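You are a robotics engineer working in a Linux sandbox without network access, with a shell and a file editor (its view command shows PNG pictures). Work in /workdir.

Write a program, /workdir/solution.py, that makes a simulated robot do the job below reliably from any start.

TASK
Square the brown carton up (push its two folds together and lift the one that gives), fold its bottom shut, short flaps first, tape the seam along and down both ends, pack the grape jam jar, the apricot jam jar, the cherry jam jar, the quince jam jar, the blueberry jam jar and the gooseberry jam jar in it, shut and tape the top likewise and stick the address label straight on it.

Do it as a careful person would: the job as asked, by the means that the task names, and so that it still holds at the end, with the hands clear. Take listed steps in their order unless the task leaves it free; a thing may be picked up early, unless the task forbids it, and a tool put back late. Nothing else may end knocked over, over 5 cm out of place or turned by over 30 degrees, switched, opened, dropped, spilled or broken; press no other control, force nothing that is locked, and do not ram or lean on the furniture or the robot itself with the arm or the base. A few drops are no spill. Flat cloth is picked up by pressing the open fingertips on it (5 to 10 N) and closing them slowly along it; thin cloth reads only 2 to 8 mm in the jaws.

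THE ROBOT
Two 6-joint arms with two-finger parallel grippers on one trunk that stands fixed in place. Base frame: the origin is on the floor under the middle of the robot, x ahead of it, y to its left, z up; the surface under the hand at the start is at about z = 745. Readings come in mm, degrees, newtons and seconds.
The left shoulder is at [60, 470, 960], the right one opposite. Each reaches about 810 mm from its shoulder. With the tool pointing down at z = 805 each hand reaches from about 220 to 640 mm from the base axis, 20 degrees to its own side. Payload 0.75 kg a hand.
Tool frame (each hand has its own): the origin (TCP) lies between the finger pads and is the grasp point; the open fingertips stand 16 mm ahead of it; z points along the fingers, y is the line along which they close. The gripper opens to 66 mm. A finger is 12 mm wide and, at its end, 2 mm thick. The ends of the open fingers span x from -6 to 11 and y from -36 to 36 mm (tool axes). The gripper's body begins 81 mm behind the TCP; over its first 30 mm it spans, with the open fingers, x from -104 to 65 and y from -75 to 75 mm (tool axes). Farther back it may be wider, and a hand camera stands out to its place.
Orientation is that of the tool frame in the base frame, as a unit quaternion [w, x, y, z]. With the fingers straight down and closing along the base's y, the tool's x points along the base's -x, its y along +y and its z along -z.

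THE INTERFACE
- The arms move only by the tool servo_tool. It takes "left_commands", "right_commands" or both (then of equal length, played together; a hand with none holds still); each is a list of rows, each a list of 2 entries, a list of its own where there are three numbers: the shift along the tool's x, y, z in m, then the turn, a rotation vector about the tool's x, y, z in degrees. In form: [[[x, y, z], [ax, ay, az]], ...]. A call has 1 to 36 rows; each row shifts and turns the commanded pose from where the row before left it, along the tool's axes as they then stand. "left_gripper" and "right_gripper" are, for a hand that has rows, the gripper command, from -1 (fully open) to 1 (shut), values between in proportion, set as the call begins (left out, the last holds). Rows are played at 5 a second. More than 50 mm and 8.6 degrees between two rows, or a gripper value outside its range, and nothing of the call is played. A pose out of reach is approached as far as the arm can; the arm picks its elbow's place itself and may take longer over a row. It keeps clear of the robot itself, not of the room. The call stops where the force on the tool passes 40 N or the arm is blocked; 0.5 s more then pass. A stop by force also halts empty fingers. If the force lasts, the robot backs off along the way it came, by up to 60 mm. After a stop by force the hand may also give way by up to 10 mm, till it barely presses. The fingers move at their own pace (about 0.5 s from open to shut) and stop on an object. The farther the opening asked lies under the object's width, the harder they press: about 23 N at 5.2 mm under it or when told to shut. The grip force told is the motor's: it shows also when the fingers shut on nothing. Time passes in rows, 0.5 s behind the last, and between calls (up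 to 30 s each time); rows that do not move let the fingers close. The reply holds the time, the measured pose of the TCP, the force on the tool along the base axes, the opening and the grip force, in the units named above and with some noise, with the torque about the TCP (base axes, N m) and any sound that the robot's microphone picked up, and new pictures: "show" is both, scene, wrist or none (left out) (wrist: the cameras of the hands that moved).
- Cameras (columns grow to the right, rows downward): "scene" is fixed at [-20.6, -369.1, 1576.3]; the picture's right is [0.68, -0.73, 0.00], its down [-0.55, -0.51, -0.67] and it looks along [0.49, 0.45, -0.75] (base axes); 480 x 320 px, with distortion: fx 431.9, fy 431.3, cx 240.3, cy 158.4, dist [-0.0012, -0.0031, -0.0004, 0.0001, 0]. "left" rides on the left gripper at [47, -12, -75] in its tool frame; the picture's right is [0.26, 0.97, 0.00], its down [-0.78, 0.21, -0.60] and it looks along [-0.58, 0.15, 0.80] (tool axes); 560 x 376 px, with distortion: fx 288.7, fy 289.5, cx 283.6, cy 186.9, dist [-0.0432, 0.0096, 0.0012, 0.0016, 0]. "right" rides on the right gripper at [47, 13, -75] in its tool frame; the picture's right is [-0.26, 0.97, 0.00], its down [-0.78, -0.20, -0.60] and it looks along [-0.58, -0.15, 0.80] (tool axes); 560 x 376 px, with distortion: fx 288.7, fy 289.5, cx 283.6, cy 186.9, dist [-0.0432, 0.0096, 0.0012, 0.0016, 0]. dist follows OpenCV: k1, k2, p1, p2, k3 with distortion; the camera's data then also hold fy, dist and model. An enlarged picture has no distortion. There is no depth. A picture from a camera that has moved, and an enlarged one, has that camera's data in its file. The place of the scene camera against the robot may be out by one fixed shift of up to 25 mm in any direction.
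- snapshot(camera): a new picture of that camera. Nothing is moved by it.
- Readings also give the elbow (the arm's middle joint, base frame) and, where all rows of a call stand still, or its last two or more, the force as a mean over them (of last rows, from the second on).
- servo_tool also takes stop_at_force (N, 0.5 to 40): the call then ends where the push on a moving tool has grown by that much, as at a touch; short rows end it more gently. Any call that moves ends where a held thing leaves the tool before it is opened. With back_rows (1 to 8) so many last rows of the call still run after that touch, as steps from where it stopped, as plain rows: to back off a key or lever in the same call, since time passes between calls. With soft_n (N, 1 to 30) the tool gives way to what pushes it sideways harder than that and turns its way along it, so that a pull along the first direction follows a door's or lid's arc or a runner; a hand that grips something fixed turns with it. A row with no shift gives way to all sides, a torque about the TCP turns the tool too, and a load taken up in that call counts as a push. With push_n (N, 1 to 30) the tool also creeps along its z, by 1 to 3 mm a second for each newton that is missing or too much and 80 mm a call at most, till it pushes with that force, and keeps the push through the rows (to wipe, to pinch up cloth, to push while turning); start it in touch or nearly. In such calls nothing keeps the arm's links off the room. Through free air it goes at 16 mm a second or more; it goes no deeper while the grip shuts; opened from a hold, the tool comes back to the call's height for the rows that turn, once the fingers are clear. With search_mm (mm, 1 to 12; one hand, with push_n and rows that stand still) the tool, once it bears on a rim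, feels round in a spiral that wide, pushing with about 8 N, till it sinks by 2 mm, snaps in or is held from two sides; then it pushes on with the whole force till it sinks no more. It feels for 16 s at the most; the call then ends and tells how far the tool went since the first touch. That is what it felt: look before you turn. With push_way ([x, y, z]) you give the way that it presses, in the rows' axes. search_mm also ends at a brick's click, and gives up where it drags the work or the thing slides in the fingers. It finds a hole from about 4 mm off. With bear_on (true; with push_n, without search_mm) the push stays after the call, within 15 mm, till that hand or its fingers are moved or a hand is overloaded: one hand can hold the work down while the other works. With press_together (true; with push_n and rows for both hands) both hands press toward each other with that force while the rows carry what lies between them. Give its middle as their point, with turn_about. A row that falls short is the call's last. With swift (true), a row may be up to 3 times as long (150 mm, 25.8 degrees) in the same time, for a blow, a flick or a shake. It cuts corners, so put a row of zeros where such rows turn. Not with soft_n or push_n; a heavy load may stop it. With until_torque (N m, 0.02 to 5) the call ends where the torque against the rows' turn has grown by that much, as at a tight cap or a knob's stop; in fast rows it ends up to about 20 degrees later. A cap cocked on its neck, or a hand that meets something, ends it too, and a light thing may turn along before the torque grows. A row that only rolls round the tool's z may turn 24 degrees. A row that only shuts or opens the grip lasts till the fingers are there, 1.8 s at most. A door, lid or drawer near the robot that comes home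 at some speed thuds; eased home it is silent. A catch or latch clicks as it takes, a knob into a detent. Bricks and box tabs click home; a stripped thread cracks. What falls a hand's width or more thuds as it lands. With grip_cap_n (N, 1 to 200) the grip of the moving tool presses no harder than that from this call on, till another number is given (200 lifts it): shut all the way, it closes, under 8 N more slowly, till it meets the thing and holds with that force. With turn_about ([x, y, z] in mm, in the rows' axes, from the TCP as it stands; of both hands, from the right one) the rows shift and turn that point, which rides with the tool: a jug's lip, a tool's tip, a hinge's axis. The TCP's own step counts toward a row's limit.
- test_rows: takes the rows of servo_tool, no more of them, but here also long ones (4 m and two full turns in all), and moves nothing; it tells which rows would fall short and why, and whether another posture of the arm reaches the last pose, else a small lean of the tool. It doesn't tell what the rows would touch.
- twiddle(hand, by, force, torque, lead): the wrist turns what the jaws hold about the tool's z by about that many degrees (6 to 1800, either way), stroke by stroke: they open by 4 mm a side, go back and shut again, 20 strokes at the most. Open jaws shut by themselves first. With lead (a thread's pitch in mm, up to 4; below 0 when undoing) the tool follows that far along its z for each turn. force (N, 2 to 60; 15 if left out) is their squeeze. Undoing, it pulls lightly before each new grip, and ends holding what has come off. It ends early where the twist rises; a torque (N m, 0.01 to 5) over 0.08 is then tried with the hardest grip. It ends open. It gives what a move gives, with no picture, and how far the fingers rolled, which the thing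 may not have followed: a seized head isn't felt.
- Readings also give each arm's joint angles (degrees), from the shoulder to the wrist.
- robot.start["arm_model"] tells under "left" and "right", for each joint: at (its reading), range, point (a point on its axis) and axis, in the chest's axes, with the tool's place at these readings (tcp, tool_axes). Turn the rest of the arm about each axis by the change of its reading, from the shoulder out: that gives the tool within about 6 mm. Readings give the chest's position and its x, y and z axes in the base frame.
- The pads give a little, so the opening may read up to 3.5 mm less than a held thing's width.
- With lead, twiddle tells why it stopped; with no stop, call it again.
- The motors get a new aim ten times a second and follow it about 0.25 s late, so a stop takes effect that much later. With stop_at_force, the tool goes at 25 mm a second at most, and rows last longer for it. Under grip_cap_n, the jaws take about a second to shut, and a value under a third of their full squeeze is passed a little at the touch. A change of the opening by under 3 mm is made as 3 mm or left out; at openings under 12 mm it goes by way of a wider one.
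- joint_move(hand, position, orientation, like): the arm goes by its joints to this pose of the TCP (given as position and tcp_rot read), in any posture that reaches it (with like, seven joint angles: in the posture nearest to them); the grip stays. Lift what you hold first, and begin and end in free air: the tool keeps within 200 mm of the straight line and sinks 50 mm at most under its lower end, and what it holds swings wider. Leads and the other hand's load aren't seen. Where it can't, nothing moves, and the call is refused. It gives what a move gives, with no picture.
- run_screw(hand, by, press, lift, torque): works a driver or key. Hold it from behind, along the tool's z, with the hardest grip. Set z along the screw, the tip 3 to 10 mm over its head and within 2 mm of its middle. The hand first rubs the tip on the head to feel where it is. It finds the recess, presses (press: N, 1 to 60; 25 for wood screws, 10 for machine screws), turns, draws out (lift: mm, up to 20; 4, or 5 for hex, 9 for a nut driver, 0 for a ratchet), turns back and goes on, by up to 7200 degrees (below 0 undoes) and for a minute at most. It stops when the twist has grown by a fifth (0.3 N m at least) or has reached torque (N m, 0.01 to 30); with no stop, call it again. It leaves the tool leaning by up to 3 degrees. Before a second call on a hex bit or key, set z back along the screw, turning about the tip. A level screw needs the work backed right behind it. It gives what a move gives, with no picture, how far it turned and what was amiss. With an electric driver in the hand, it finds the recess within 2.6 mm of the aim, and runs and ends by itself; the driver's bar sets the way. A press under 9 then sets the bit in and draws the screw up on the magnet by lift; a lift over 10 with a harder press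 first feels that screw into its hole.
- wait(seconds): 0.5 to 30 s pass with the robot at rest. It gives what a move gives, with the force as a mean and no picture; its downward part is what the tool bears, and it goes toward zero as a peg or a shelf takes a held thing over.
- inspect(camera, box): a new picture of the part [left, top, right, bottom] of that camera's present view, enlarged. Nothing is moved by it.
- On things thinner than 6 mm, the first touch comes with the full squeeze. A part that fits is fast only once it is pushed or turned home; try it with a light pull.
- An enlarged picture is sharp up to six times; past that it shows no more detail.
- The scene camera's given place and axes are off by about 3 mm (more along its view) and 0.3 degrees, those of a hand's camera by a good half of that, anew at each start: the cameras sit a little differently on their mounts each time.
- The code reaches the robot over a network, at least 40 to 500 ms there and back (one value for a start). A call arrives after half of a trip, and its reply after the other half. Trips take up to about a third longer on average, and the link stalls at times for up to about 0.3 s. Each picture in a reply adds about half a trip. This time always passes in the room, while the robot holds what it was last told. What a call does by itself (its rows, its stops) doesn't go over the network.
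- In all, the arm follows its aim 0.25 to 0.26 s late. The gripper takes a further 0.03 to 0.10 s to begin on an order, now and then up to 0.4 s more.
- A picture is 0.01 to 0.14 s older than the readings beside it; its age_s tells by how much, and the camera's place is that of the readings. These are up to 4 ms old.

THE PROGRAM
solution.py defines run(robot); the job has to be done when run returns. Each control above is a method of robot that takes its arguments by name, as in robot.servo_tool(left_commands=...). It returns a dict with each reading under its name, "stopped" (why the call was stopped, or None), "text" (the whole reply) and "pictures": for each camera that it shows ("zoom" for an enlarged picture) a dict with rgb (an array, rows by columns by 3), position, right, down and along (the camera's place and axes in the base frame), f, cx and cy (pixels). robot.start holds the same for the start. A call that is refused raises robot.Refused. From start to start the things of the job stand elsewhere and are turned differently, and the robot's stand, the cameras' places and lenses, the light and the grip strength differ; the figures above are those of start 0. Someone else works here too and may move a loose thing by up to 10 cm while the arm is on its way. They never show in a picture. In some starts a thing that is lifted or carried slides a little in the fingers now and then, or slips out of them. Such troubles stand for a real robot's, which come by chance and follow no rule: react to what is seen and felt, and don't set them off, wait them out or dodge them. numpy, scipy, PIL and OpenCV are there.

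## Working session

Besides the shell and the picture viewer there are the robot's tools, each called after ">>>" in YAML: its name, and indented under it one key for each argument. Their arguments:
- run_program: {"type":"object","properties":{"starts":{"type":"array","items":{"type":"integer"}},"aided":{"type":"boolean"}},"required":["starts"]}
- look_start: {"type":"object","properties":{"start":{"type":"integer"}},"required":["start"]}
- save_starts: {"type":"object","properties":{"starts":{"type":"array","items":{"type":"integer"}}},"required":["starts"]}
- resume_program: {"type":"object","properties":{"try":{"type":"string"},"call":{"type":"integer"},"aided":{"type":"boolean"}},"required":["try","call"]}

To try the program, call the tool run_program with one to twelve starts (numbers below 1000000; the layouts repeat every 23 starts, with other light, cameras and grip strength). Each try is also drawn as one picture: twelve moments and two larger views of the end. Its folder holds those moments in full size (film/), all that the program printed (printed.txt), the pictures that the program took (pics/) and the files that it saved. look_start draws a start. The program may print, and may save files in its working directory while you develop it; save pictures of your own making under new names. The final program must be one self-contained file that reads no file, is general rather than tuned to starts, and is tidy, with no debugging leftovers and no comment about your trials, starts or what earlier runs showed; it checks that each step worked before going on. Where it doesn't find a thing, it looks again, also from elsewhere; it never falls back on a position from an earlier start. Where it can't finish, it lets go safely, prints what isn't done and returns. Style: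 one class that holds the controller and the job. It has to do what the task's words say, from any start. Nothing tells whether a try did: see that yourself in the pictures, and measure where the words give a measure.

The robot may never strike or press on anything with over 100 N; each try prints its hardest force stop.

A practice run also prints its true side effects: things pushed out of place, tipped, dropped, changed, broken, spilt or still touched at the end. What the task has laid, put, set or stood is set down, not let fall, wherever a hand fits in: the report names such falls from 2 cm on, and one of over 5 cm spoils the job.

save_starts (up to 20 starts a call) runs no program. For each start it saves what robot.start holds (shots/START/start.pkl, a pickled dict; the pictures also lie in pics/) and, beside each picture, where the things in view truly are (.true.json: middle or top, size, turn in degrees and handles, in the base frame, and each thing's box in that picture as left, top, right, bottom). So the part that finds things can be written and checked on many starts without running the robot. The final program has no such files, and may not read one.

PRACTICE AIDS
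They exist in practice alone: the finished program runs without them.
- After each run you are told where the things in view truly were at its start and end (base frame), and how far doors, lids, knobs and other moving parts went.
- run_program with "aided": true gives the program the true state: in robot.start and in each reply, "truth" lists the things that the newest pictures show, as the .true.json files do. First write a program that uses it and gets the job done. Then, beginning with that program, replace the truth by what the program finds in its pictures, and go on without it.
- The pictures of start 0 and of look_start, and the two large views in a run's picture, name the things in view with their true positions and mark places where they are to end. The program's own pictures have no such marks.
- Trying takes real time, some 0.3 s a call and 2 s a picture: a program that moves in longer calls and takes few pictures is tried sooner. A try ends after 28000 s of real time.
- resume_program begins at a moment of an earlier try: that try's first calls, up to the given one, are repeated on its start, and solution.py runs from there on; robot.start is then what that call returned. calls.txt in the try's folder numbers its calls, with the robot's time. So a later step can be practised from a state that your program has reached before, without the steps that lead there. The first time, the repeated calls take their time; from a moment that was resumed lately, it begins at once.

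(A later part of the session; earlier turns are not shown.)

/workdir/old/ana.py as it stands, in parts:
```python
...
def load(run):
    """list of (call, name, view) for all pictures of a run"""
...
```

```bash
cd /workdir/old && for f in e13 e19 e20 e21 e40 e41 e42 e43 e45 e47 e48; do echo "#### $f"; cat $f.py; done
```

```text
#### e13
RESUME=('026_start4','a')
def flat(b):
    b.state(); t=b.T['inside']; yaw=t['yaw']; Rc=rot(EZ,yaw); c=vec(*t['top'])+Rc@vec(70,42,0); c[2]=745
    b.extra=[block((-170,-119,0),(170,119,13),c,Rc)]; return c,yaw,Rc[:,0],Rc[:,1]
def job(b):
    c,yaw,ex,ey=flat(b); b.fixed=b.fixed[:5]
    def edge(c,yaw,side,x,over,dz=0):
        R=rot(EZ,yaw); return squeeze_pose(c+R[:,0]*x+(1+dz)*EZ,side*R[:,1],123,EZ,78,1,over)
    c1=vec(403,45,745); y1=0
    for h,sd in(('left',1),('right',-1)): b.go(h,edge(c,yaw,sd,-70,-12,40),edge(c1,y1,sd,-70,0))
    two=lambda L,step,**k:both(b,[edge(c,y,1,-70,o,dz) for c,y,o,dz in L],[edge(c,y,-1,-70,o,dz) for c,y,o,dz in L],step,**k)
    two([(c,yaw,-10,15)],20,grips={'left':66,'right':66}); two([(c,yaw,-10,0)],5)
    two([(c,yaw,5,0)],3); two([(c1,y1,5,0)],10); two([(c1,y1,-10,0),(c1,y1,-15,60)],8)
    c,yaw,ex,ey=flat(b); A=c-170*ex; B=c+170*ex; b.note(A,B)
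    f=lambda P:hook_pose(P+20*ey,ex,1,45,7,8,1); g=lambda P,lean=-6:stop_pose(P-10*ey,yaw,lean)
    b.go('right',g(A-6*ex+50*EZ)); b.go('left',f(B+9*ex+40*EZ),f(B)); 
    both(b,[f(B+9*ex+12*EZ)],[g(A-6*ex+12*EZ)],grips={'left':66,'right':0})
    both(b,[f(B+9*ex-5*EZ)],[g(A-6*ex-5*EZ)],2)
    dz=b.measured('left')[0][2]-f(B)[0][2]; dr=b.measured('right')[0][2]-g(A)[0][2]; b.note('table at',dz,dr)
    b.move('right',g(A+2*ex+(dr-1)*EZ),step=2); c,yaw,ex,ey=flat(b); A=c-170*ex+(dr-1)*EZ; B=c+170*ex+(7+dz)*EZ
    b.move('left',f(B+7*ex),step=3); b.settle('left',1); b.c,b.dz,b.dr=c,dz,dr; b.mark('b')
    b.state(r=both(b,[f(B-18*ex)],[g(A+14*ex)],2,show='both'))
    def arc(th,over=0): return c+(30+140*cos(th)-over)*ex+(2.5+140*sin(th)+dz)*EZ
    for th,o in ((6,20),(10,22),(15,24),(20,24)):
        b.state(r=both(b,[f(arc(th,o))],[g(A+16*ex)],2,show='both'))
#### e19
RESUME=('040_start4','a')
def job(b):
    b.world(4); dz,dr=-3.2*EZ,-3.7*EZ
    c,yaw,ex,ey=flat(b); A=c-170*ex; B=c+170*ex
    o=choose(b,'right',[(a,k) for a in (0,-10,10,-20,20,-30,30) for k in (1,-1)],lambda a,k:[pin_pose(A+90*ex-y*ey,ey,a,k) for y in (140,100)],width=0)
    g=lambda y,z:pin_pose(A+90*ex-y*ey+z*EZ+dr,ey,*o)
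    f=lambda P,tilt=22:claw(P+dz-35*ey,-ex,ey,45,tilt,-12,1)
    def at(y,z,**k):
        b.move('right',g(y,z),step=2,**k); e=b.measured('right')[0]-b.aim('right')[0]; return z+e[2]
    b.go('right',g(145,30),g(100,0))
    b.move('right',g(140,10)); dr=dr+at(140,-4)*EZ; b.note('table',dr)
    at(140,5.5); at(126,5.5); b.settle('right',1)
    at(114,5.5); at(111,3); b.note('LANDED',at(108,-1))
    b.move('right',g(108,2),pushes={'right':-10*EZ}); A1,R,_=cfit(b); ex1=R[:,0]; c=A1+170*ex1; c[2]=745; B=c+170*ex1
    b.move('left',f(B+10*ex+20*EZ),f(B+10*ex-1*EZ),step=4); b.mark('b')
    def arc(th,over=0,low=0): return c+(30+140*cos(th)-over+low*-cos(th))*ex1+((140-low)*sin(th))*EZ
    d=ex+0.28*ey
    cfit(b,r=b.move('left',f(arc(0,0)),step=3,show='scene',pushes={'left':-4*d}))
    cfit(b,r=b.move('left',f(arc(6)),f(arc(12)),step=4,show='scene'))
    if b.fit[2]<7: return
    cfit(b,r=b.move('right',g(100,2),step=3,show='scene',pushes={'right':-10*EZ+4*ey}))
    H=10; cfit(b,r=b.play({'right':[g(100,2)]*3,'left':[f(arc(12))]*3},pushes={'right':-25*EZ+H*d/2,'left':-H*d},show='scene'))
    for th in (18,25): cfit(b,r=b.move('left',f(arc(th,0,4)),step=4,show='scene'))
    if b.fit[2]<15: return
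    b.mark('b2')
    for t0,t1 in ((30,45),(50,70),(75,85)): cfit(b,r=b.move('left',*[f(arc(th,-3,10)) for th in range(t0,t1+1,5)],step=12,show='scene'))
    b.mark('c')
    cfit(b,r=b.move('left',*[f(arc(th,-3,10)) for th in range(80,34,-5)],f(arc(35,-25,0)),step=15,pushes={'left':0*ex},show='scene'))
    b.move('right',g(100,10),g(140,30),pushes={'right':0*ex}); cfit(b); b.mark('d')
#### e20
RESUME=('048_start4','d')
def job(b):
    A,R,th=cfit(b); u,w,n=R.T; b.extra=tube_boxes(A,R,th)
    b.go('left',(vec(380,330,1050),down(0)))
    M=vec(335,40,0); az=90; A1,R1=standing(M,az-diagonal(th)[1],th,-1); pts=tube_points(th)
    def path(d,a,pitch,cam):
        H=140*(EX*cos(th)+EZ*sin(th))+d*EX-48.5*EY+1.75*EZ
        Rt=frame(rot(EZ,a)@EY,y=cam*EZ); pt=H-26*EY
        tilt=rot(u,-pitch); R0=tilt@R@Rt; p0=A+R@H-28*w+3*n
        held=(pts-pt)@Rt
        return [(p0-75*w+10*n,R0),(p0,R0)]+arch(p0,R0,A1+R1@pt,R1@Rt,held)
    o=choose(b,'right',[(d,a,p,c) for p in (25,35) for d in (35,20) for a in (0,-15,15) for c in (1,-1)],path)
    P=path(*o); val,Q=ease('right',P,b.fixed,66,60); b.note(Q[0],Q[-1])
    b.move('right',b.aim('right'),grip=66)
    b.travel('right',Q[0]); b.move('right',P[1],step=15); b.note(b.grip('right',0)); cfit(b,r=b.call('snapshot',camera='scene'))
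    cfit(b,r=b.move('right',P[2],step=20,show='scene'))
    cfit(b,r=b.move('right',*P[3:-1],show='scene'))
    cfit(b,r=b.move('right',(P[-1][0]+15*EZ,P[-1][1]),show='scene'))
    cfit(b,r=b.move('right',P[-1],step=5,show='scene'))
    b.grip('right',30); cfit(b,r=b.shift('right',90*EZ,show='scene')); b.mark('a')
    A,R,th=b.fit; u,w,n=R.T; b.extra=tube_boxes(A,R,th); M=A+100*u+70*(u*cos(th)+n*sin(th)); az=np.degrees(np.arctan2(u[1],u[0]))+diagonal(th)[1]
    f=lambda h,t,over=0:cradle(M,az,t,-SIDE[h],30,26,over)
    for h in HANDS: b.note(ease(h,[f(h,th,-70)]+[f(h,t) for t in (th,90,120,150)],b.fixed)[0]); b.go(h,f(h,th,-70),f(h,th),f(h,150))
    go=lambda L,step,**k:cfit(b,r=b.play({h:b.line(b.aim(h),[f(h,*a) for a in L],step) for h in HANDS},show='scene',**k))
    go([(th,-5)],15,grips={h:26 for h in HANDS}); b.mark('b')
    for t0,t1 in ((50,90),(100,130),(135,148)): go([(t,4) for t in np.linspace(t0,t1,5)],10)
    go([(t,0) for t in np.linspace(140,90,6)]+[(90,-40)],10); b.mark('c')
#### e21
RESUME=('050_start4','c')
def job(b):
    b.go('right',(vec(300,-250,1050),down(0)))
    place(b,'left',(345,40),-30); b.mark('a')
    M,yaw=middle(b.fit); u=rot(EZ,yaw)@EX
    def g(h,a,r,side):
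        i=u if h=='left' else -u
        P=M-100*i+44.5*EZ+r*(EZ*cos(a)+i*sin(a))+3.5*(EZ*sin(a)-i*cos(a))
        p,R=prod(P,i,np.interp(a,(0,90),(30,10)),1); T=rot(u,side*SIDE[h]); return P+T@(p-P),T@R
    o={h:choose(b,h,[(0,),(10,),(20,),(30,)],lambda s:[g(h,*a,s) for a in((-25,60),(0,55),(45,50),(90,45),(130,35))]) for h in HANDS}
    f=lambda h,a,r:g(h,a,r,*o[h])
    for h in HANDS: b.go(h,f(h,-25,60),f(h,0,55),f(h,90,45))
    go=lambda L,step=10,**k:cfit(b,r=b.play({h:b.line(b.aim(h),[f(h,*a) for a in L],step) for h in HANDS},show='scene',**k))
    go([(0,55)],grips={h:30 for h in HANDS}); b.mark('b')
    go([(15,55),(30,55)]); go([(45,55),(60,55)]); go([(45,55),(30,55),(15,55),(0,55)])
    go([(15,55),(30,55),(45,55),(60,55),(75,50),(90,50)]); go([(105,45),(120,42)]); go([(135,38)]); go([(110,45),(90,50),(60,55),(30,55)])
#### e40
RESUME=('079_start4','b')
def job(b):
    cfit(b); M,yaw0=middle(b.fit); M=M-3.5*EZ; v0=rot(EZ,yaw0)@EY; C0=M-56*v0+34*EZ; floor=M[2]-118.5
    def f(h,C,yaw,swing,off,lean,cam):
        u=rot(EZ,yaw)@EX; v=np.cross(EZ,u); i=-SIDE[h]*u
        R=rot(u,-swing)@frame(i*sin(lean)-EZ*cos(lean),x=cam*v); y=R[:,1]*np.sign(R[:,1]@i)
        return C-(LONG+off)*i-R@TIP+33*y,R
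    y1=-60; v1=rot(EZ,y1)@EY; C1=vec(*(M+75*v1-15*EY)[:2],floor+129.5); top=lambda d:vec(*(C1-d*v1)[:2],floor+210)
    S=[(C0+40*EZ,yaw0,-25,15),(C0,yaw0,-25,0),(top(80),y1,-25,0),(top(80),y1,15,0),(C1,y1,-10,0)]
    o={h:choose(b,h,[(l,c) for l in (30,) for c in (1,-1)],lambda *o:[f(h,*s,*o) for s in S]) for h in HANDS}
    b.extra=tube_boxes(*b.fit)
    for h in HANDS: b.go(h,*[f(h,*s,*o[h]) for s in S])
    b.cur=S[0]
    def go(s,F,n):
        a=b.cur; L=[[x+(y-x)*t for x,y in zip(a,s)] for t in np.arange(1,n+1)/n]; b.cur=s
        b.play({h:[f(h,*x,*o[h]) for x in L] for h in HANDS},{h:66 for h in HANDS},{h:-SIDE[h]*F*(rot(EZ,s[1])@EX) for h in HANDS})
        A,R,_=cfit(b,say=False); m,yw=middle(b.fit); b.note('   phi',round(np.degrees(np.arctan2(-R[:,1]@np.cross(EZ,R[:,0]),-R[2,1]))),'C err',(m+56*R[:,2]*-np.sign(R[:,2]@v0)*1-34*R[:,1]-s[0]).round(),{k:round(x) for k,x in b.flaps.items() if 'top' in k and abs(x)>3})
    go((C0,yaw0,-25,8),0,4); go(S[1],7,5); b.mark('a'); go((C0+25*EZ,yaw0,-25,0),7,4)
    go(S[2],7,10); go(S[3],7,8)
    for t in (.33,.66,1): go((top(80*(1-t))+(C1[2]-floor-210)*t**1.6*EZ,y1,15-25*t,0),7,5)
    go((C1,y1,-10,4),0,4); go((C1+50*EZ,y1,-20,20),0,4); b.mark('b')
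#### e41
RESUME=('084_start4','b')
def job(b):
    A,R,th=cfit(b); M,yaw=middle(b.fit); M=M-3.5*EZ; u,w,n=R.T; hand='left'; y1=-30
    K0=np.c_[u,np.cross(w,u),w]; M1=vec(345,40,745+52-3.5)
    up=np.sign(K0[2,1]); walls=[block((-LONG,s*70,-52),(LONG,s*SHORT,118.5),M,K0) for s in(1,-1)]+[block((s*100,-SHORT,-52),(s*LONG,SHORT,116),M,K0) for s in(1,-1)]
    b.extra=carton_boxes(M,K0,3,70); pts=skin(carton_boxes(np.zeros(3),np.eye(3),3,70)[0],999)
    b.go('right',(vec(330,-330,1050),down(0))); S=[]
    for t in np.linspace(0,1,13):
        K=rot(EZ,t*(y1-yaw))@rot(u,90*t*np.sign(np.cross(w,EZ)@u))@K0; m=M+(M1-M)*t; m[2]=745-3.5-(pts@K.T)[:,2].min()+8*abs(sin(180*t))**.5; S.append((m,K))
    def path(a,pitch,cam):
        Rt=frame(rot(EY,a)@-EZ,y=cam*EY); pt=vec(0,up*71.75,48.5+34)-3*Rt[:,0]
        R0=rot(u,pitch*np.sign(np.cross(w,EZ)@u))@K0@Rt; p0=M+K0@pt+6*EZ
        return [(p0-75*R0[:,2],R0),(p0,R0)]+[(m+K@pt,K@Rt) for m,K in S[3:]]+[(M1+K@pt+70*EZ,K@Rt)]
    opts=[(a,p,c) for p in (22,30) for a in (-30,30,-15,15,0) for c in (1,-1)]
    opts.sort(key=lambda o:SIDE[hand]*round(path(*o)[0][0][1]/20))
    o=choose(b,hand,[o for o in opts if (q:=ik(hand,*path(*o)[1])) is not None and clearance(hand,q,walls,50)>-3],path)
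    P=path(*o); b.note(P[0][0],P[1][0]); b.go(hand,*P); b.move(hand,P[1],step=15,grip=50); b.note(b.grip(hand,0)); cfit(b)
    for k in (2,5,8): cfit(b,r=b.move(hand,*P[k:k+3],step=15,show='scene'))
    cfit(b,r=b.move(hand,P[-2],step=4,show='scene'))
    b.grip(hand,30); cfit(b,r=b.move(hand,P[-1],show='scene')); b.zoom(M1+40*EZ,150); b.extra=carton_boxes(M1,K,3,70); b.mark('a')
#### e42
RESUME=('085_start4','a')
def job(b):
    M,u,v=upright(b); I={'left':u,'right':-u}
    f=lambda h,a,back,*o:pinch_flap(M,I[h],0,a,back,0,*o,r=45)
    o={h:choose(b,h,[(l,c) for l in (0,15,-15,30,-30) for c in (1,-1)],lambda *o:[f(h,a,k,*o) for a,k in((0,60),(0,0),(-25,0),(-55,0),(-30,50))]) for h in HANDS}
    for h in HANDS: b.go(h,f(h,0,60,*o[h]),f(h,-55,0,*o[h]))
    def go(L,step=12,grip=None,F=None): return cfit(b,r=b.play({h:b.line(b.aim(h),[f(h,*a,*o[h]) for a in L],step) for h in HANDS},None if grip is None else {h:grip for h in HANDS},None if F is None else {h:-F*EZ for h in HANDS},show='scene'))
    b.note(arms_apart(b.q)); go([(0,0)],grip=40); go([(0,0)]*3,grip=0); b.note(arms_apart(b.q))
    go([(-a,0) for a in range(5,56,5)],F=3); go([(-a,0) for a in range(50,29,-5)],F=0); go([(-30,0)]*2,grip=30); go([(-30,50)])
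    b.extra=carton_boxes(M,np.c_[u,v,EZ],3,70); b.go('right',(vec(330,-330,1050),down(0))); b.mark('a')
    b.go('left',(vec(400,380,1000),down(-20))); b.grip('left',66,show='wrist'); b.note([t for n,t in b.T.items() if 'jar' in n][0])
    J=sorted([vec(*t['centre'][:2],812-3.5) for n,t in b.T.items() if 'jar' in n],key=lambda p:p[1]); b.note(len(J))
    for k,(su,sv) in enumerate([(1,-1),(-1,-1),(1,1),(-1,1),(0,-1),(0,1)]):
        M,u,v=upright(b); R1=rot(u,10*sv)@rot(v,-11*su)@frame(-EZ,x=-sv*v)
        at=lambda top,R,d=14:(top-d*EZ-R@TIP,R)
        S=M+62*su*u+31*sv*v; S[2]=745-3.5+64.5-4*(su==0)
        P=J[k]; rest=[block((-25,-25,-57),(25,25,0),p) for p in J[k+1:]]
        def path(a):
            R0=rot(EZ,a)@R1; return [at(P+40*EZ,R0),at(P,R0),at(P+170*EZ,R0),at(S+170*EZ,R1),at(S,R1)]
        a=max(range(-90,91,10),key=lambda a:min(ease('left',path(a))[0],10)+min(clearance('left',q,rest),8)-abs(a)*.01 if (q:=ik('left',*path(a)[1])) is not None else -999)
        L=path(a); b.note('turn',a,ease('left',L)[0]); b.go('left',*L); b.move('left',L[0],grip=66); b.settle('left'); b.move('left',L[1],step=8); b.note(b.grip('left',0))
        b.load['left']=(0.15,vec(0,0,30)); b.move('left',L[2],L[3],at(S+110*EZ,R1)); b.settle('left')
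        r=b.move('left',at(S+15*EZ,R1),step=12,show='wrist'); b.note([(n[:4],((vec(*t['centre'])-M)@np.c_[u,v,EZ]).round(),t['tilt']) for t in r.get('truth',[]) if 'jar' in (n:=t['name'])])
        b.move('left',at(S-2*EZ,R1),step=4); b.load['left']=NO_LOAD; b.grip('left',58); r=b.move('left',at(S+150*EZ,R1),step=15,show='wrist')
        b.note([(n[:4],((vec(*t['centre'])-M)@np.c_[u,v,EZ]).round(),t['tilt']) for t in r.get('truth',[]) if 'jar' in (n:=t['name']) and t['centre'][1]<200]); b.mark('j%d'%k)
    upright(b)
#### e43
RESUME=('086_start4','j5')
def job(b):
    M,u,v=upright(b); su,sv=-1,1; R1=rot(u,10*sv)@rot(v,-6*su)@frame(-EZ,x=-sv*v); at=lambda top,R,d=14:(top-d*EZ-R@TIP,R)
    S=M+64*su*u+31*sv*v; S[2]=745-3.5+64.5; P=vec(503,463,808.5); R0=rot(EZ,30)@R1
    L=[at(P+40*EZ,R0),at(P,R0),at(P+170*EZ,R0),at(S+170*EZ,R1),at(S,R1)]
    b.go('left',*L); b.move('left',L[0],grip=66); b.settle('left'); b.move('left',L[1],step=8); b.note(b.grip('left',0))
    b.load['left']=(0.15,vec(0,0,30)); b.move('left',L[2],L[3],at(S+110*EZ,R1)); b.move('left',at(S+15*EZ,R1),step=12)
    b.move('left',at(S,R1),step=4); b.load['left']=NO_LOAD; b.grip('left',56); b.move('left',at(S+150*EZ,R1),step=15); b.mark('a')
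    M,u,v=upright(b); K=np.c_[u,v,EZ]; b.extra=[block((-135,-74,-50),(135,74,119),M,K)]; shut(b,M,u,v,-27,106,False); b.mark('b')
    b.extra=[block((-104,-74,-50),(104,74,54),M,K)]; b.zoom(M+50*EZ,130)
    b.go('right',(vec(350,-400,1000),down(0))); b.grip('right',66,show='wrist'); b.note(b.T.get('red tape gun'))
#### e45
RESUME=('089_start4','t1')
def job(b):
    T,u,v,at,mv=taper(b); T-=2*EZ; T0=T.copy(); e=roller(b,b.call('snapshot',camera='right'),T,u); b.note(e); e is None or T.__isub__(e)
    p0,R0=b.aim('left'); R=max((frame(-v*sin(45)-EZ*cos(45),y=cam*u) for cam in (1,-1)),key=lambda R:ease('left',[(T0+52*v,R)])[0])
    side=lambda z:(T0+52*v-15*u+(z+3)*EZ-R@TIP,R)
    b.move('left',(p0+15*EZ,R0),(p0+60*EZ-30*u+60*v,R0),pushes={'left':0*EZ},step=12); b.go('left',side(50),side(0)); b.move('left',side(0),step=8); b.move('left',side(-1),side(-1),pushes={'left':-25*EZ})
    mv((-40,12,-25),(-95,12,-40),step=10); b.mark('t2')
    mv((-108,12,-45),step=4,F=(-2,-8),pic=1); mv((-122,8,-50),(-126,-4,-55),step=4,F=(0,0))
    mv((-122,-14,-58),(-116,-14,-58),step=2,F=(6,0),pic=1); mv((-116,-35,-58),step=5); mv((-114,-42,-55),step=3,F=(8,0),pic=1)
    mv((-114,-42,-48),(-114,-42,-36)); mv((-130,-42,-36),F=(0,0),pic=1); mv((-150,-30,-36),(-150,30,-36))
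    b.move('left',(b.aim('left')[0]+60*EZ,None),pushes={'left':0*EZ}); put_gun(b); b.zoom(T,150); b.mark('t3')
    L=b.T['address label']; b.note(L); C=vec(*L['centre'])
    b.go('right',cam_at('right',C,170,30,50)); b.grip('right',66); wzoom(b,'right',C,80)
    b.go('right',cam_at('right',C-40*EX,230,70,25)); wzoom(b,'right',C-30*EX,70); b.zoom(vec(640,-80,830),70); b.mark('l')
#### e47
RESUME=('090_start4','l')
def job(b):
    C=vec(443,-176,820-3.5); a=rot(EZ,3)@EX; s=np.cross(EZ,a); E=C-57*a
    def f(d,z,pitch,az,cam): 
        R=frame(rot(EZ,az)@a*cos(pitch)-EZ*sin(pitch),x=cam*s) ; return E+d*a+z*EZ-R@TIP,R
    o=choose(b,'right',[(25,az,c) for az in (0,15,30) for c in (1,-1)],lambda *o:[f(-40,15,*o),f(12,0,*o),f(12,90,*o)],width=30)
    b.go('left',cam_at('left',C+20*EZ-30*a,260,-80,35))
    b.go('right',f(-40,15,*o),f(12,0,*o)); b.move('right',f(-15,3,*o),grip=26,step=10); b.settle('right'); b.move('right',f(13,0,*o),step=6); wzoom(b,'left',C-40*a,60); b.mark('a')
    def look(P): wzoom(b,'left',P,75); b.note(b.T.get('address label'),b.T.get('label feeder'))
    b.note(b.grip('right',0)); look(C-20*a)
    for d,z in ((13,15),(16,35),(22,60),(25,95)): b.move('right',f(d,z,*o),step=5); look(C+z/2*EZ)
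    b.call('snapshot',camera='right'); b.zoom(C+60*EZ,90); b.mark('b')
#### e48
RESUME=('092_start4','b')
def job(b):
    M,u,v=upright(b); T=M+52*EZ; a=rot(EZ,3)@EX; R0=rot(EZ,np.degrees(np.arctan2(u[1],u[0]))-3)@b.aim('right')[1]; V=-25
    def f(d,z,more=0): R=rot(v,more)@R0; return T+d*u+V*v+z*EZ-R@TIP,R
    def g(d,z,cam,lean=20,side=0): R=frame(-v*sin(30)-EZ*cos(30)-u*sin(lean),y=cam*v); return T+d*u+V*v+z*EZ-R@TIP+2*EZ,R
    def look(): 
        b.zoom(T+V*v+20*EZ,90); L=b.T.get('address label'); b.note('   label',((vec(*L['centre'])-T)@np.c_[u,v,EZ]).round(),L['yaw'],L['tilt'],L['foot_top_z'])
    o=choose(b,'left',[(c,l) for l in (0,10) for c in (1,-1)],lambda *o:[g(d,z,*o) for d,z in ((50,90),(45,0),(-50,0))],width=36)
    b.go('left',g(50,90,*o),g(45,0,*o),g(-50,0,*o))
    b.move('right',f(-18,110),f(-18,80)); look()
    for d,z in ((-18,62),(-27,50),(-36,36),(-41,24)): b.move('right',f(d,z,5),step=5); look()
    b.mark('a'); b.move('left',g(45,12,*o),grip=0); b.move('left',g(45,-1,*o),step=4,pushes={'left':-8*EZ}); look()
    b.move('left',g(10,-1,*o),step=8); b.note(arms_apart(b.q)); b.mark('b'); b.grip('right',14); look()
    b.move('right',f(-55,22,5),step=4); look(); b.move('right',f(-85,35,5),step=6); look(); b.shift('right',60*EZ-80*EY)
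    b.move('left',g(-50,-1,*o),step=8); look(); b.shift('left',100*EZ+50*v,pushes={'left':0*EZ}); look(); b.mark('c')
```

```bash
cd /workdir && cat lay.py; python3 lay.py >/dev/null 2>&1; cat cal12.py cal11.py | head -60; ls runs | tail -5; ls shots/4 shots/4/pics
```

```text
import json,glob,numpy as np,cv2
from core import rot,EZ
def rect(c,yaw,a,b): return np.array([c[:2]+rot(EZ,yaw)[:2,:2]@[i*a/2,j*b/2] for i,j in((1,1),(-1,1),(-1,-1),(1,-1))])
def layout(s):
    T={}
    for f in glob.glob(f'/workdir/shots/{s}/pics/*.true.json'):
        for t in json.load(open(f))['things']: T[t['name']]=t
    l=T['address label']; i=T['brown carton inside']
    J=np.array([T[n+' jam jar']['centre'][:2] for n in 'grape apricot cherry quince blueberry gooseberry'.split() if n+' jam jar' in T])
    u=np.linalg.svd(J-J.mean(0))[2][0]; by=np.degrees(np.arctan2(u[1],u[0]))
    Rl=rot(EZ,l['yaw'])[:2,:2]; Ri=rot(EZ,i['yaw'])[:2,:2]
    return dict(J=J,board=(J.mean(0),by),feeder=(np.array(l['centre'][:2])+Rl@[0,26],l['yaw']),label=(np.array(l['centre'][:2]),l['yaw']),flat=(np.array(i['top'][:2])+Ri@[70,42],i['yaw']))
if __name__=='__main__':
    im=np.full((4*290,6*270,3),255,np.uint8)
    for s in range(23):
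        L=layout(s); o=np.array([s%6*270+135,s//6*290+280])
        px=lambda P:(o+np.c_[-np.atleast_2d(P)[:,1],-np.atleast_2d(P)[:,0]+100]*0.25*1.0*np.array([1,1])).astype(np.int32)
        for k,sz,col in(('board',(270,180),(0,150,200)),('feeder',(120,118),(0,0,0)),('flat',(340,240),(0,80,160)),('label',(76,114),(0,0,255))): cv2.polylines(im,[px(rect(*L[k],*sz))],True,col)
        for j in L['J']: cv2.circle(im,tuple(px(j)[0].tolist()),6,(0,150,0))
        cv2.polylines(im,[px(np.array([[160,-520],[160,520]]))],False,(120,120,120)); cv2.polylines(im,[px(np.array([[400,-520],[400,520]]))],False,(220,220,220)); cv2.polylines(im,[px(np.array([[100,0],[700,0]]))],False,(220,220,220)); cv2.putText(im,str(s),tuple((o+[-120,-140]).tolist()),0,0.6,(0,0,0))
    im=np.vstack([im[k*290+120:k*290+285] for k in range(4)])
    cv2.imwrite('v/b.png',im)
exec(open('cal10.py').read().split('def poses')[0]); 
src=open('cal10.py').read(); exec(src[src.index('def res'):src.index('def solve')])
Q=np.array([v['q'] for v in V]); H=np.array([HANDS.index(v['hand']) for v in V]); S=np.where(H,1,-1)
RR=lambda v:Rotation.from_rotvec(v,degrees=True).as_matrix()
PL=np.array([v['in_tool'][0] for v in V]); AX=np.array([v['in_tool'][1] for v in V]); SH=np.array([SHOULDER[v['hand']] for v in V])
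G=dict(off=[2,1,1,3,3,3],mount=[1.8]*3+[.2]*3,flex=[0.001,.3,.3,.5,.5,.001],tilt=[1,1],shift=[3]*3,length=[2]*3,twist=[.5]*8,zs=[3])
def fit(*names):
    names=('off','mount')+names; sp=np.concatenate([G[k] for k in names]); n=len(sp); spread=np.tile(sp,2); cut=np.cumsum([0]+[len(G[k]) for k in names])
    def poses(x):
        y=x.reshape(2,n)[H]; g={k:np.zeros((len(V),len(G[k]))) for k in G}; g.update({k:y[:,a:c] for k,a,c in zip(names,cut,cut[1:])})
        q=Q+g['off']+g['flex']*tq; t=g['twist']; z=np.zeros(len(V)); o=lambda a,v:RR(np.outer(v,a)); L=g['length']+[UPPER_ARM,FOREARM,HAND]
        R0=RR(np.c_[g['tilt'],z]); R1=R0@o(EZ,S*q[:,0])@RR(np.c_[t[:,0],z,z])@o(EY,q[:,1])
        R3=R1@RR(np.c_[t[:,1],z,t[:,2]])@o(EY,q[:,2]); R=R3@RR(np.c_[t[:,3],z,z])@o(EZ,S*q[:,3])@RR(np.c_[t[:,4],z,z])@o(EY,q[:,4])@RR(np.c_[t[:,5],z,z])@o(EZ,S*q[:,5])
        p=SH+g['shift']+np.c_[z,z,g['zs']]-170*EZ+170*R0[:,:,2]+R1@(rot(EY,ELBOW_BEND)@EZ)*L[:,:1]+R3[:,:,2]*L[:,1:2]+R[:,:,2]*L[:,2:]
        return p+np.einsum('nij,nj->ni',R,PL+g['mount'][:,:3]),R@RR(g['mount'][:,3:])@AX
    x=np.ravel([np.r_[off[h],mnt[h],np.zeros(n-12)] for h in HANDS]); w=np.ones(len(li))
    for s in (3,2,2,1.5,1.5,1,1,.7,.5,.5,.5):
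        P=poses(x); r,h=res(*P,w); flat=abs(h)<2*s+.5; r,_=res(*P,w,flat); w=1/(1+(r*r).sum(1)/s**2); r=res(*P,w,flat)[0].ravel()
        J=np.array([res(*poses(x+d),w,flat)[0].ravel()-r for d in np.eye(2*n)*1e-3]).T/1e-3; ww=np.repeat(w,2)*.5/s**2
        x=x-np.linalg.solve(J.T@(J*ww[:,None])+np.diag(spread**-2.),J.T@(ww*r)+x/spread**2)
    print(names[2:],'median',np.median(np.hypot(*res(*poses(x),w)[0].T)).round(3),'h',np.histogram(h,np.arange(-4,16,1))[0]); print(x.reshape(2,n)); return poses(x),h
if __name__=='__main__':
  for a in (['tilt'],['tilt','flex'],['tilt','shift'],['tilt','twist'],['tilt','length'],['tilt','shift','flex','twist','length']): fit(*a)
exec(open('cal10.py').read().split('def poses')[0]); 
src=open('cal10.py').read(); exec(src[src.index('def res'):src.index('def solve')])
Q=np.array([v['q'] for v in V]); H=np.array([HANDS.index(v['hand']) for v in V])
def fit(name,extra,sp):
    n=12+len(sp); spread=np.tile([2,1.5,1.5,3,3,3,1.8,1.8,1.8,.2,.2,.2]+list(sp),2)
    def poses(x):
        C,Rr=[],[]
        for k,v in enumerate(V):
            y=x.reshape(2,n)[H[k]]; dq,dp,dr=extra(y[12:],k); p,R=fk(v['hand'],v['q']+y[:6]+dq); pl,ax=v['in_tool']; D=rot(dr,1); s=SHOULDER[v['hand']]
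            C.append(s+D@(p+R@(pl+y[6:9])-s)+dp); Rr.append(D@R@rot(y[9:12],1)@ax)
        return np.array(C),np.array(Rr)
    x=np.ravel([np.r_[off[h],mnt[h],np.zeros(n-12)] for h in HANDS]); w=np.ones(len(li))
    for s in (2,1.5,1,.7,.5,.5,.5):
        P=poses(x); r,h=res(*P,w); flat=abs(h)<2*s+1; r,_=res(*P,w,flat); w=1/(1+(r*r).sum(1)/s**2); r=res(*P,w,flat)[0].ravel()
        J=np.array([res(*poses(x+d),w,flat)[0].ravel()-r for d in np.eye(2*n)*1e-3]).T/1e-3; ww=np.repeat(w,2)*.3/s**2
        x=x-np.linalg.solve(J.T@(J*ww[:,None])+np.diag(spread**-2.),J.T@(ww*r)+x/spread**2)
    print(name,'median',np.median(np.hypot(*res(*poses(x),w)[0].T)).round(3),'h',np.histogram(h,np.arange(-4,4,1))[0]); print(x.reshape(2,n))
Z=np.zeros(3)
fit('const',lambda y,k:(0,Z,Z),[])
fit('flex',lambda y,k:(np.r_[0,y,0]*tq[k],Z,Z),[.5]*4)
fit('lash',lambda y,k:(np.r_[0,0,0,y,0]*np.tanh(tq[k]/0.05),Z,Z),[.5]*2)
fit('flex+lash',lambda y,k:(np.r_[0,y[:4],0]*tq[k]+np.r_[0,0,0,y[4:],0]*np.tanh(tq[k]/0.05),Z,Z),[.5]*6)
fit('flex+base',lambda y,k:(np.r_[0,y[:4],0]*tq[k],y[4:7],np.r_[y[7:],0]),[.5]*4+[3]*3+[1]*2)
fit('flex+gain',lambda y,k:(np.r_[0,y[:4],0]*tq[k]+y[4:]*(Q[k]-Q.mean(0))/100,Z,Z),[.5]*4+[1]*6)
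091_start4
092_start4
093_start4
094_start4
094_start9
shots/4:
pics
start.pkl

shots/4/pics:
000_left.json
000_left.png
000_left.true.json
000_right.json
000_right.png
000_right.true.json
000_scene.json
000_scene.png
000_scene.true.json
```

View /workdir/v/b.png

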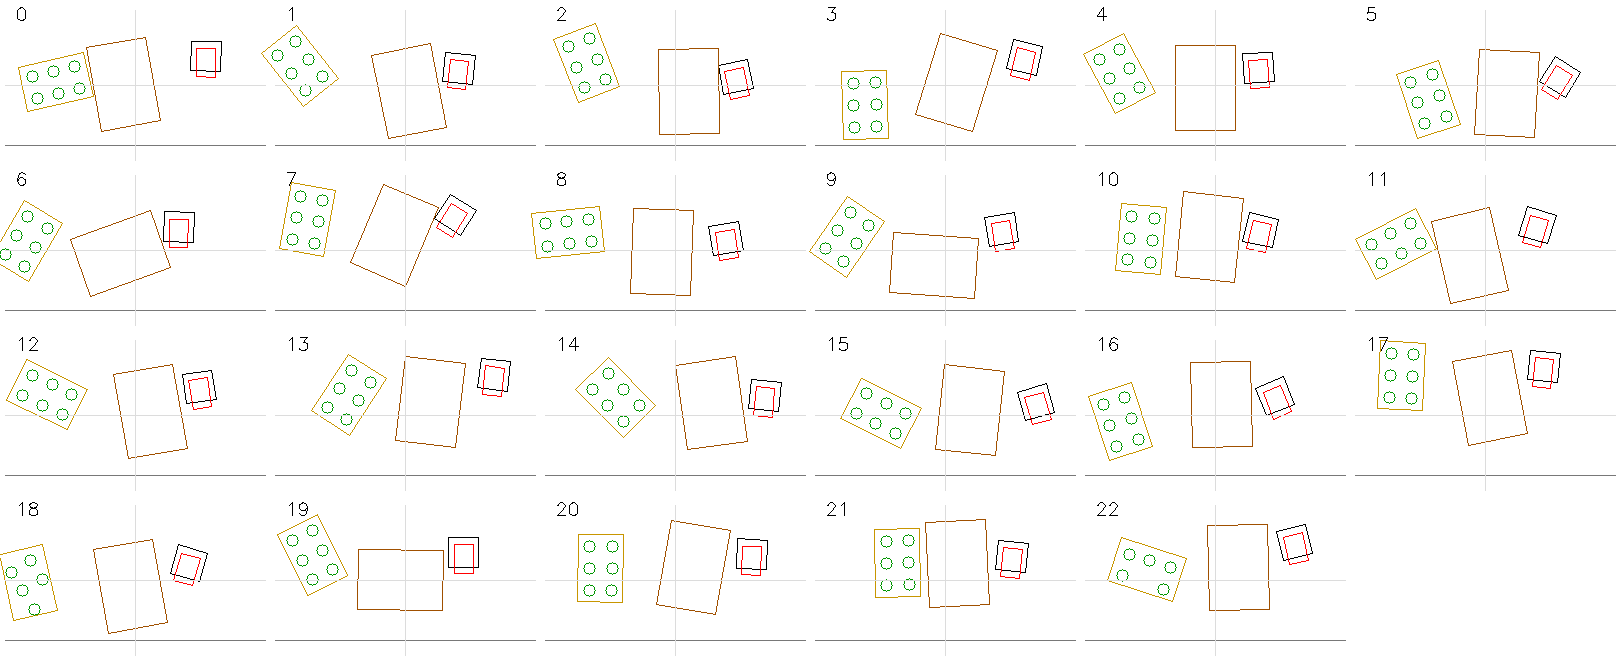

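View /workdir/start0/pics/000_scene.png

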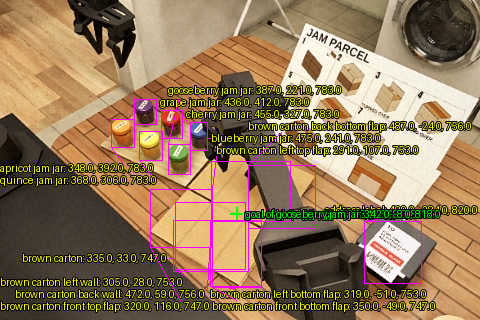

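```bash
cd /workdir && python3 - <<'E'
import pickle,numpy as np
L=pickle.load(open('runs/093_start4/log.pkl','rb'))
T={}
for e in L:
    for t in e[3].get('truth') or []: T[t['name']]=t
for t in T.values(): print({k:v for k,v in t.items() if k!='box'})
import json,glob
T={}
for f in glob.glob('shots/4/pics/*.true.json'):
    for t in json.load(open(f))['things']: T[t['name']]=t
print()
for t in T.values():
    if 'carton' not in t['name'] or 'inside' in t['name'] or t['name']=='brown carton': print({k:v for k,v in t.items() if k!='box'})
print([k for k in L[-1][3]])
E
```

```text
{'name': 'brown carton', 'centre': [366.0, 109.0, 795.0], 'size': [200.0, 96.0, 4.0], 'yaw': -29.0, 'tilt': 90, 'foot_top_z': [747.0, 843.0]}
{'name': 'cherry jam jar', 'centre': [487.0, 351.0, 783.0], 'size': [50.0, 50.0, 57.0], 'yaw': 148.0, 'tilt': 0, 'foot_top_z': [755.0, 812.0]}
{'name': 'address label', 'centre': [308.0, 30.0, 845.0], 'size': [76.0, 114.0, 0.0], 'yaw': -119.0, 'tilt': 0, 'foot_top_z': [845.0, 845.0]}
{'name': 'brown carton right top flap', 'centre': [387.0, 17.0, 839.0], 'handles': [[364.0, 31.0, 839.0]], 'moves': 'turns', 'axis': [-0.52, -0.86, 0.0], 'pivot': [418.0, -2.0, 839.0], 'now': 89.8, 'shut_open': [90.0, 0.0]}
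{'name': 'label feeder', 'centre': [469.0, -175.0, 782.0], 'size': [120.0, 118.0, 75.0], 'yaw': -87.0, 'tilt': 0, 'foot_top_z': [745.0, 820.0]}
{'name': 'brown carton back top flap', 'centre': [308.0, 17.0, 843.0], 'handles': [[322.0, 41.0, 843.0]], 'moves': 'turns', 'axis': [-0.88, 0.48, 0.0], 'pivot': [291.0, -14.0, 843.0], 'now': 90.2, 'shut_open': [90.0, 0.0]}
{'name': 'brown carton right wall', 'centre': [418.0, -2.0, 795.0], 'moves': 'turns', 'axis': [0.0, 0.0, -1.0], 'pivot': [453.0, 59.0, 795.0], 'now': 92.5, 'shut_open': [90.0, 0.0]}
{'name': 'brown carton front top flap', 'centre': [349.0, 77.0, 843.0], 'handles': [[336.0, 53.0, 843.0]], 'moves': 'turns', 'axis': [0.88, -0.48, 0.0], 'pivot': [366.0, 109.0, 843.0], 'now': 90.2, 'shut_open': [90.0, 0.0]}
{'name': 'brown carton back wall', 'centre': [291.0, -14.0, 795.0], 'moves': 'turns', 'axis': [0.0, 0.0, -1.0], 'pivot': [380.0, -61.0, 795.0], 'now': 87.5, 'shut_open': [90.0, 0.0]}
{'name': 'brown carton left top flap', 'centre': [270.0, 78.0, 839.0], 'handles': [[293.0, 63.0, 839.0]], 'moves': 'turns', 'axis': [0.52, 0.86, 0.0], 'pivot': [239.0, 96.0, 839.0], 'now': 89.8, 'shut_open': [90.0, 0.0]}
{'name': 'brown carton back bottom flap', 'centre': [308.0, 17.0, 747.0], 'handles': [[350.0, 25.0, 747.0]], 'moves': 'turns', 'axis': [0.88, -0.48, 0.0], 'pivot': [291.0, -14.0, 747.0], 'now': 90.0, 'shut_open': [90.0, 0.0]}
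{'name': 'brown carton left wall', 'centre': [239.0, 96.0, 795.0], 'moves': 'turns', 'axis': [0.0, 0.0, -1.0], 'pivot': [204.0, 35.0, 795.0], 'now': 92.5, 'shut_open': [90.0, 0.0]}
{'name': 'red tape gun', 'centre': [375.0, -418.0, 774.0], 'size': [307.0, 125.0, 58.0], 'yaw': -6.0, 'tilt': 0, 'foot_top_z': [745.0, 803.0], 'handles': [[281.0, -426.0, 774.0]]}
{'name': 'jam parcel leaflet', 'centre': [691.0, -8.0, 878.0], 'size': [420.0, 193.0, 265.0], 'yaw': -90.0, 'tilt': 0, 'foot_top_z': [745.0, 1010.0]}
{'name': 'jam jar board', 'centre': [446.0, 382.0, 750.0], 'size': [180.0, 270.0, 10.0], 'yaw': 118.0, 'tilt': 0, 'foot_top_z': [745.0, 755.0]}

{'name': 'grape jam jar', 'centre': [544.0, 383.0, 783.0], 'size': [50.0, 50.0, 57.0], 'yaw': 126.0, 'tilt': 0, 'foot_top_z': [755.0, 812.0]}
{'name': 'brown carton inside', 'top': [317.0, -5.0, 818.0], 'size': [188.0, 128.0], 'yaw': 0.0}
{'name': 'apricot jam jar', 'centre': [503.0, 463.0, 783.0], 'size': [50.0, 50.0, 57.0], 'yaw': 104.0, 'tilt': 0, 'foot_top_z': [755.0, 812.0]}
{'name': 'cherry jam jar', 'centre': [467.0, 342.0, 783.0], 'size': [50.0, 50.0, 57.0], 'yaw': 138.0, 'tilt': 0, 'foot_top_z': [755.0, 812.0]}
{'name': 'quince jam jar', 'centre': [425.0, 422.0, 783.0], 'size': [50.0, 50.0, 57.0], 'yaw': 113.0, 'tilt': 0, 'foot_top_z': [755.0, 812.0]}
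{'name': 'blueberry jam jar', 'centre': [389.0, 301.0, 783.0], 'size': [50.0, 50.0, 57.0], 'yaw': 118.0, 'tilt': 0, 'foot_top_z': [755.0, 812.0]}
{'name': 'gooseberry jam jar', 'centre': [347.0, 381.0, 783.0], 'size': [50.0, 50.0, 57.0], 'yaw': 130.0, 'tilt': 0, 'foot_top_z': [755.0, 812.0]}
{'name': 'address label', 'centre': [443.0, -176.0, 820.0], 'size': [76.0, 114.0, 0.0], 'yaw': -87.0, 'tilt': 0, 'foot_top_z': [819.0, 821.0]}
['stopped', 'text', '3.63 times; it has an f, cx and cy of its own', 'truth', 'pictures']
```

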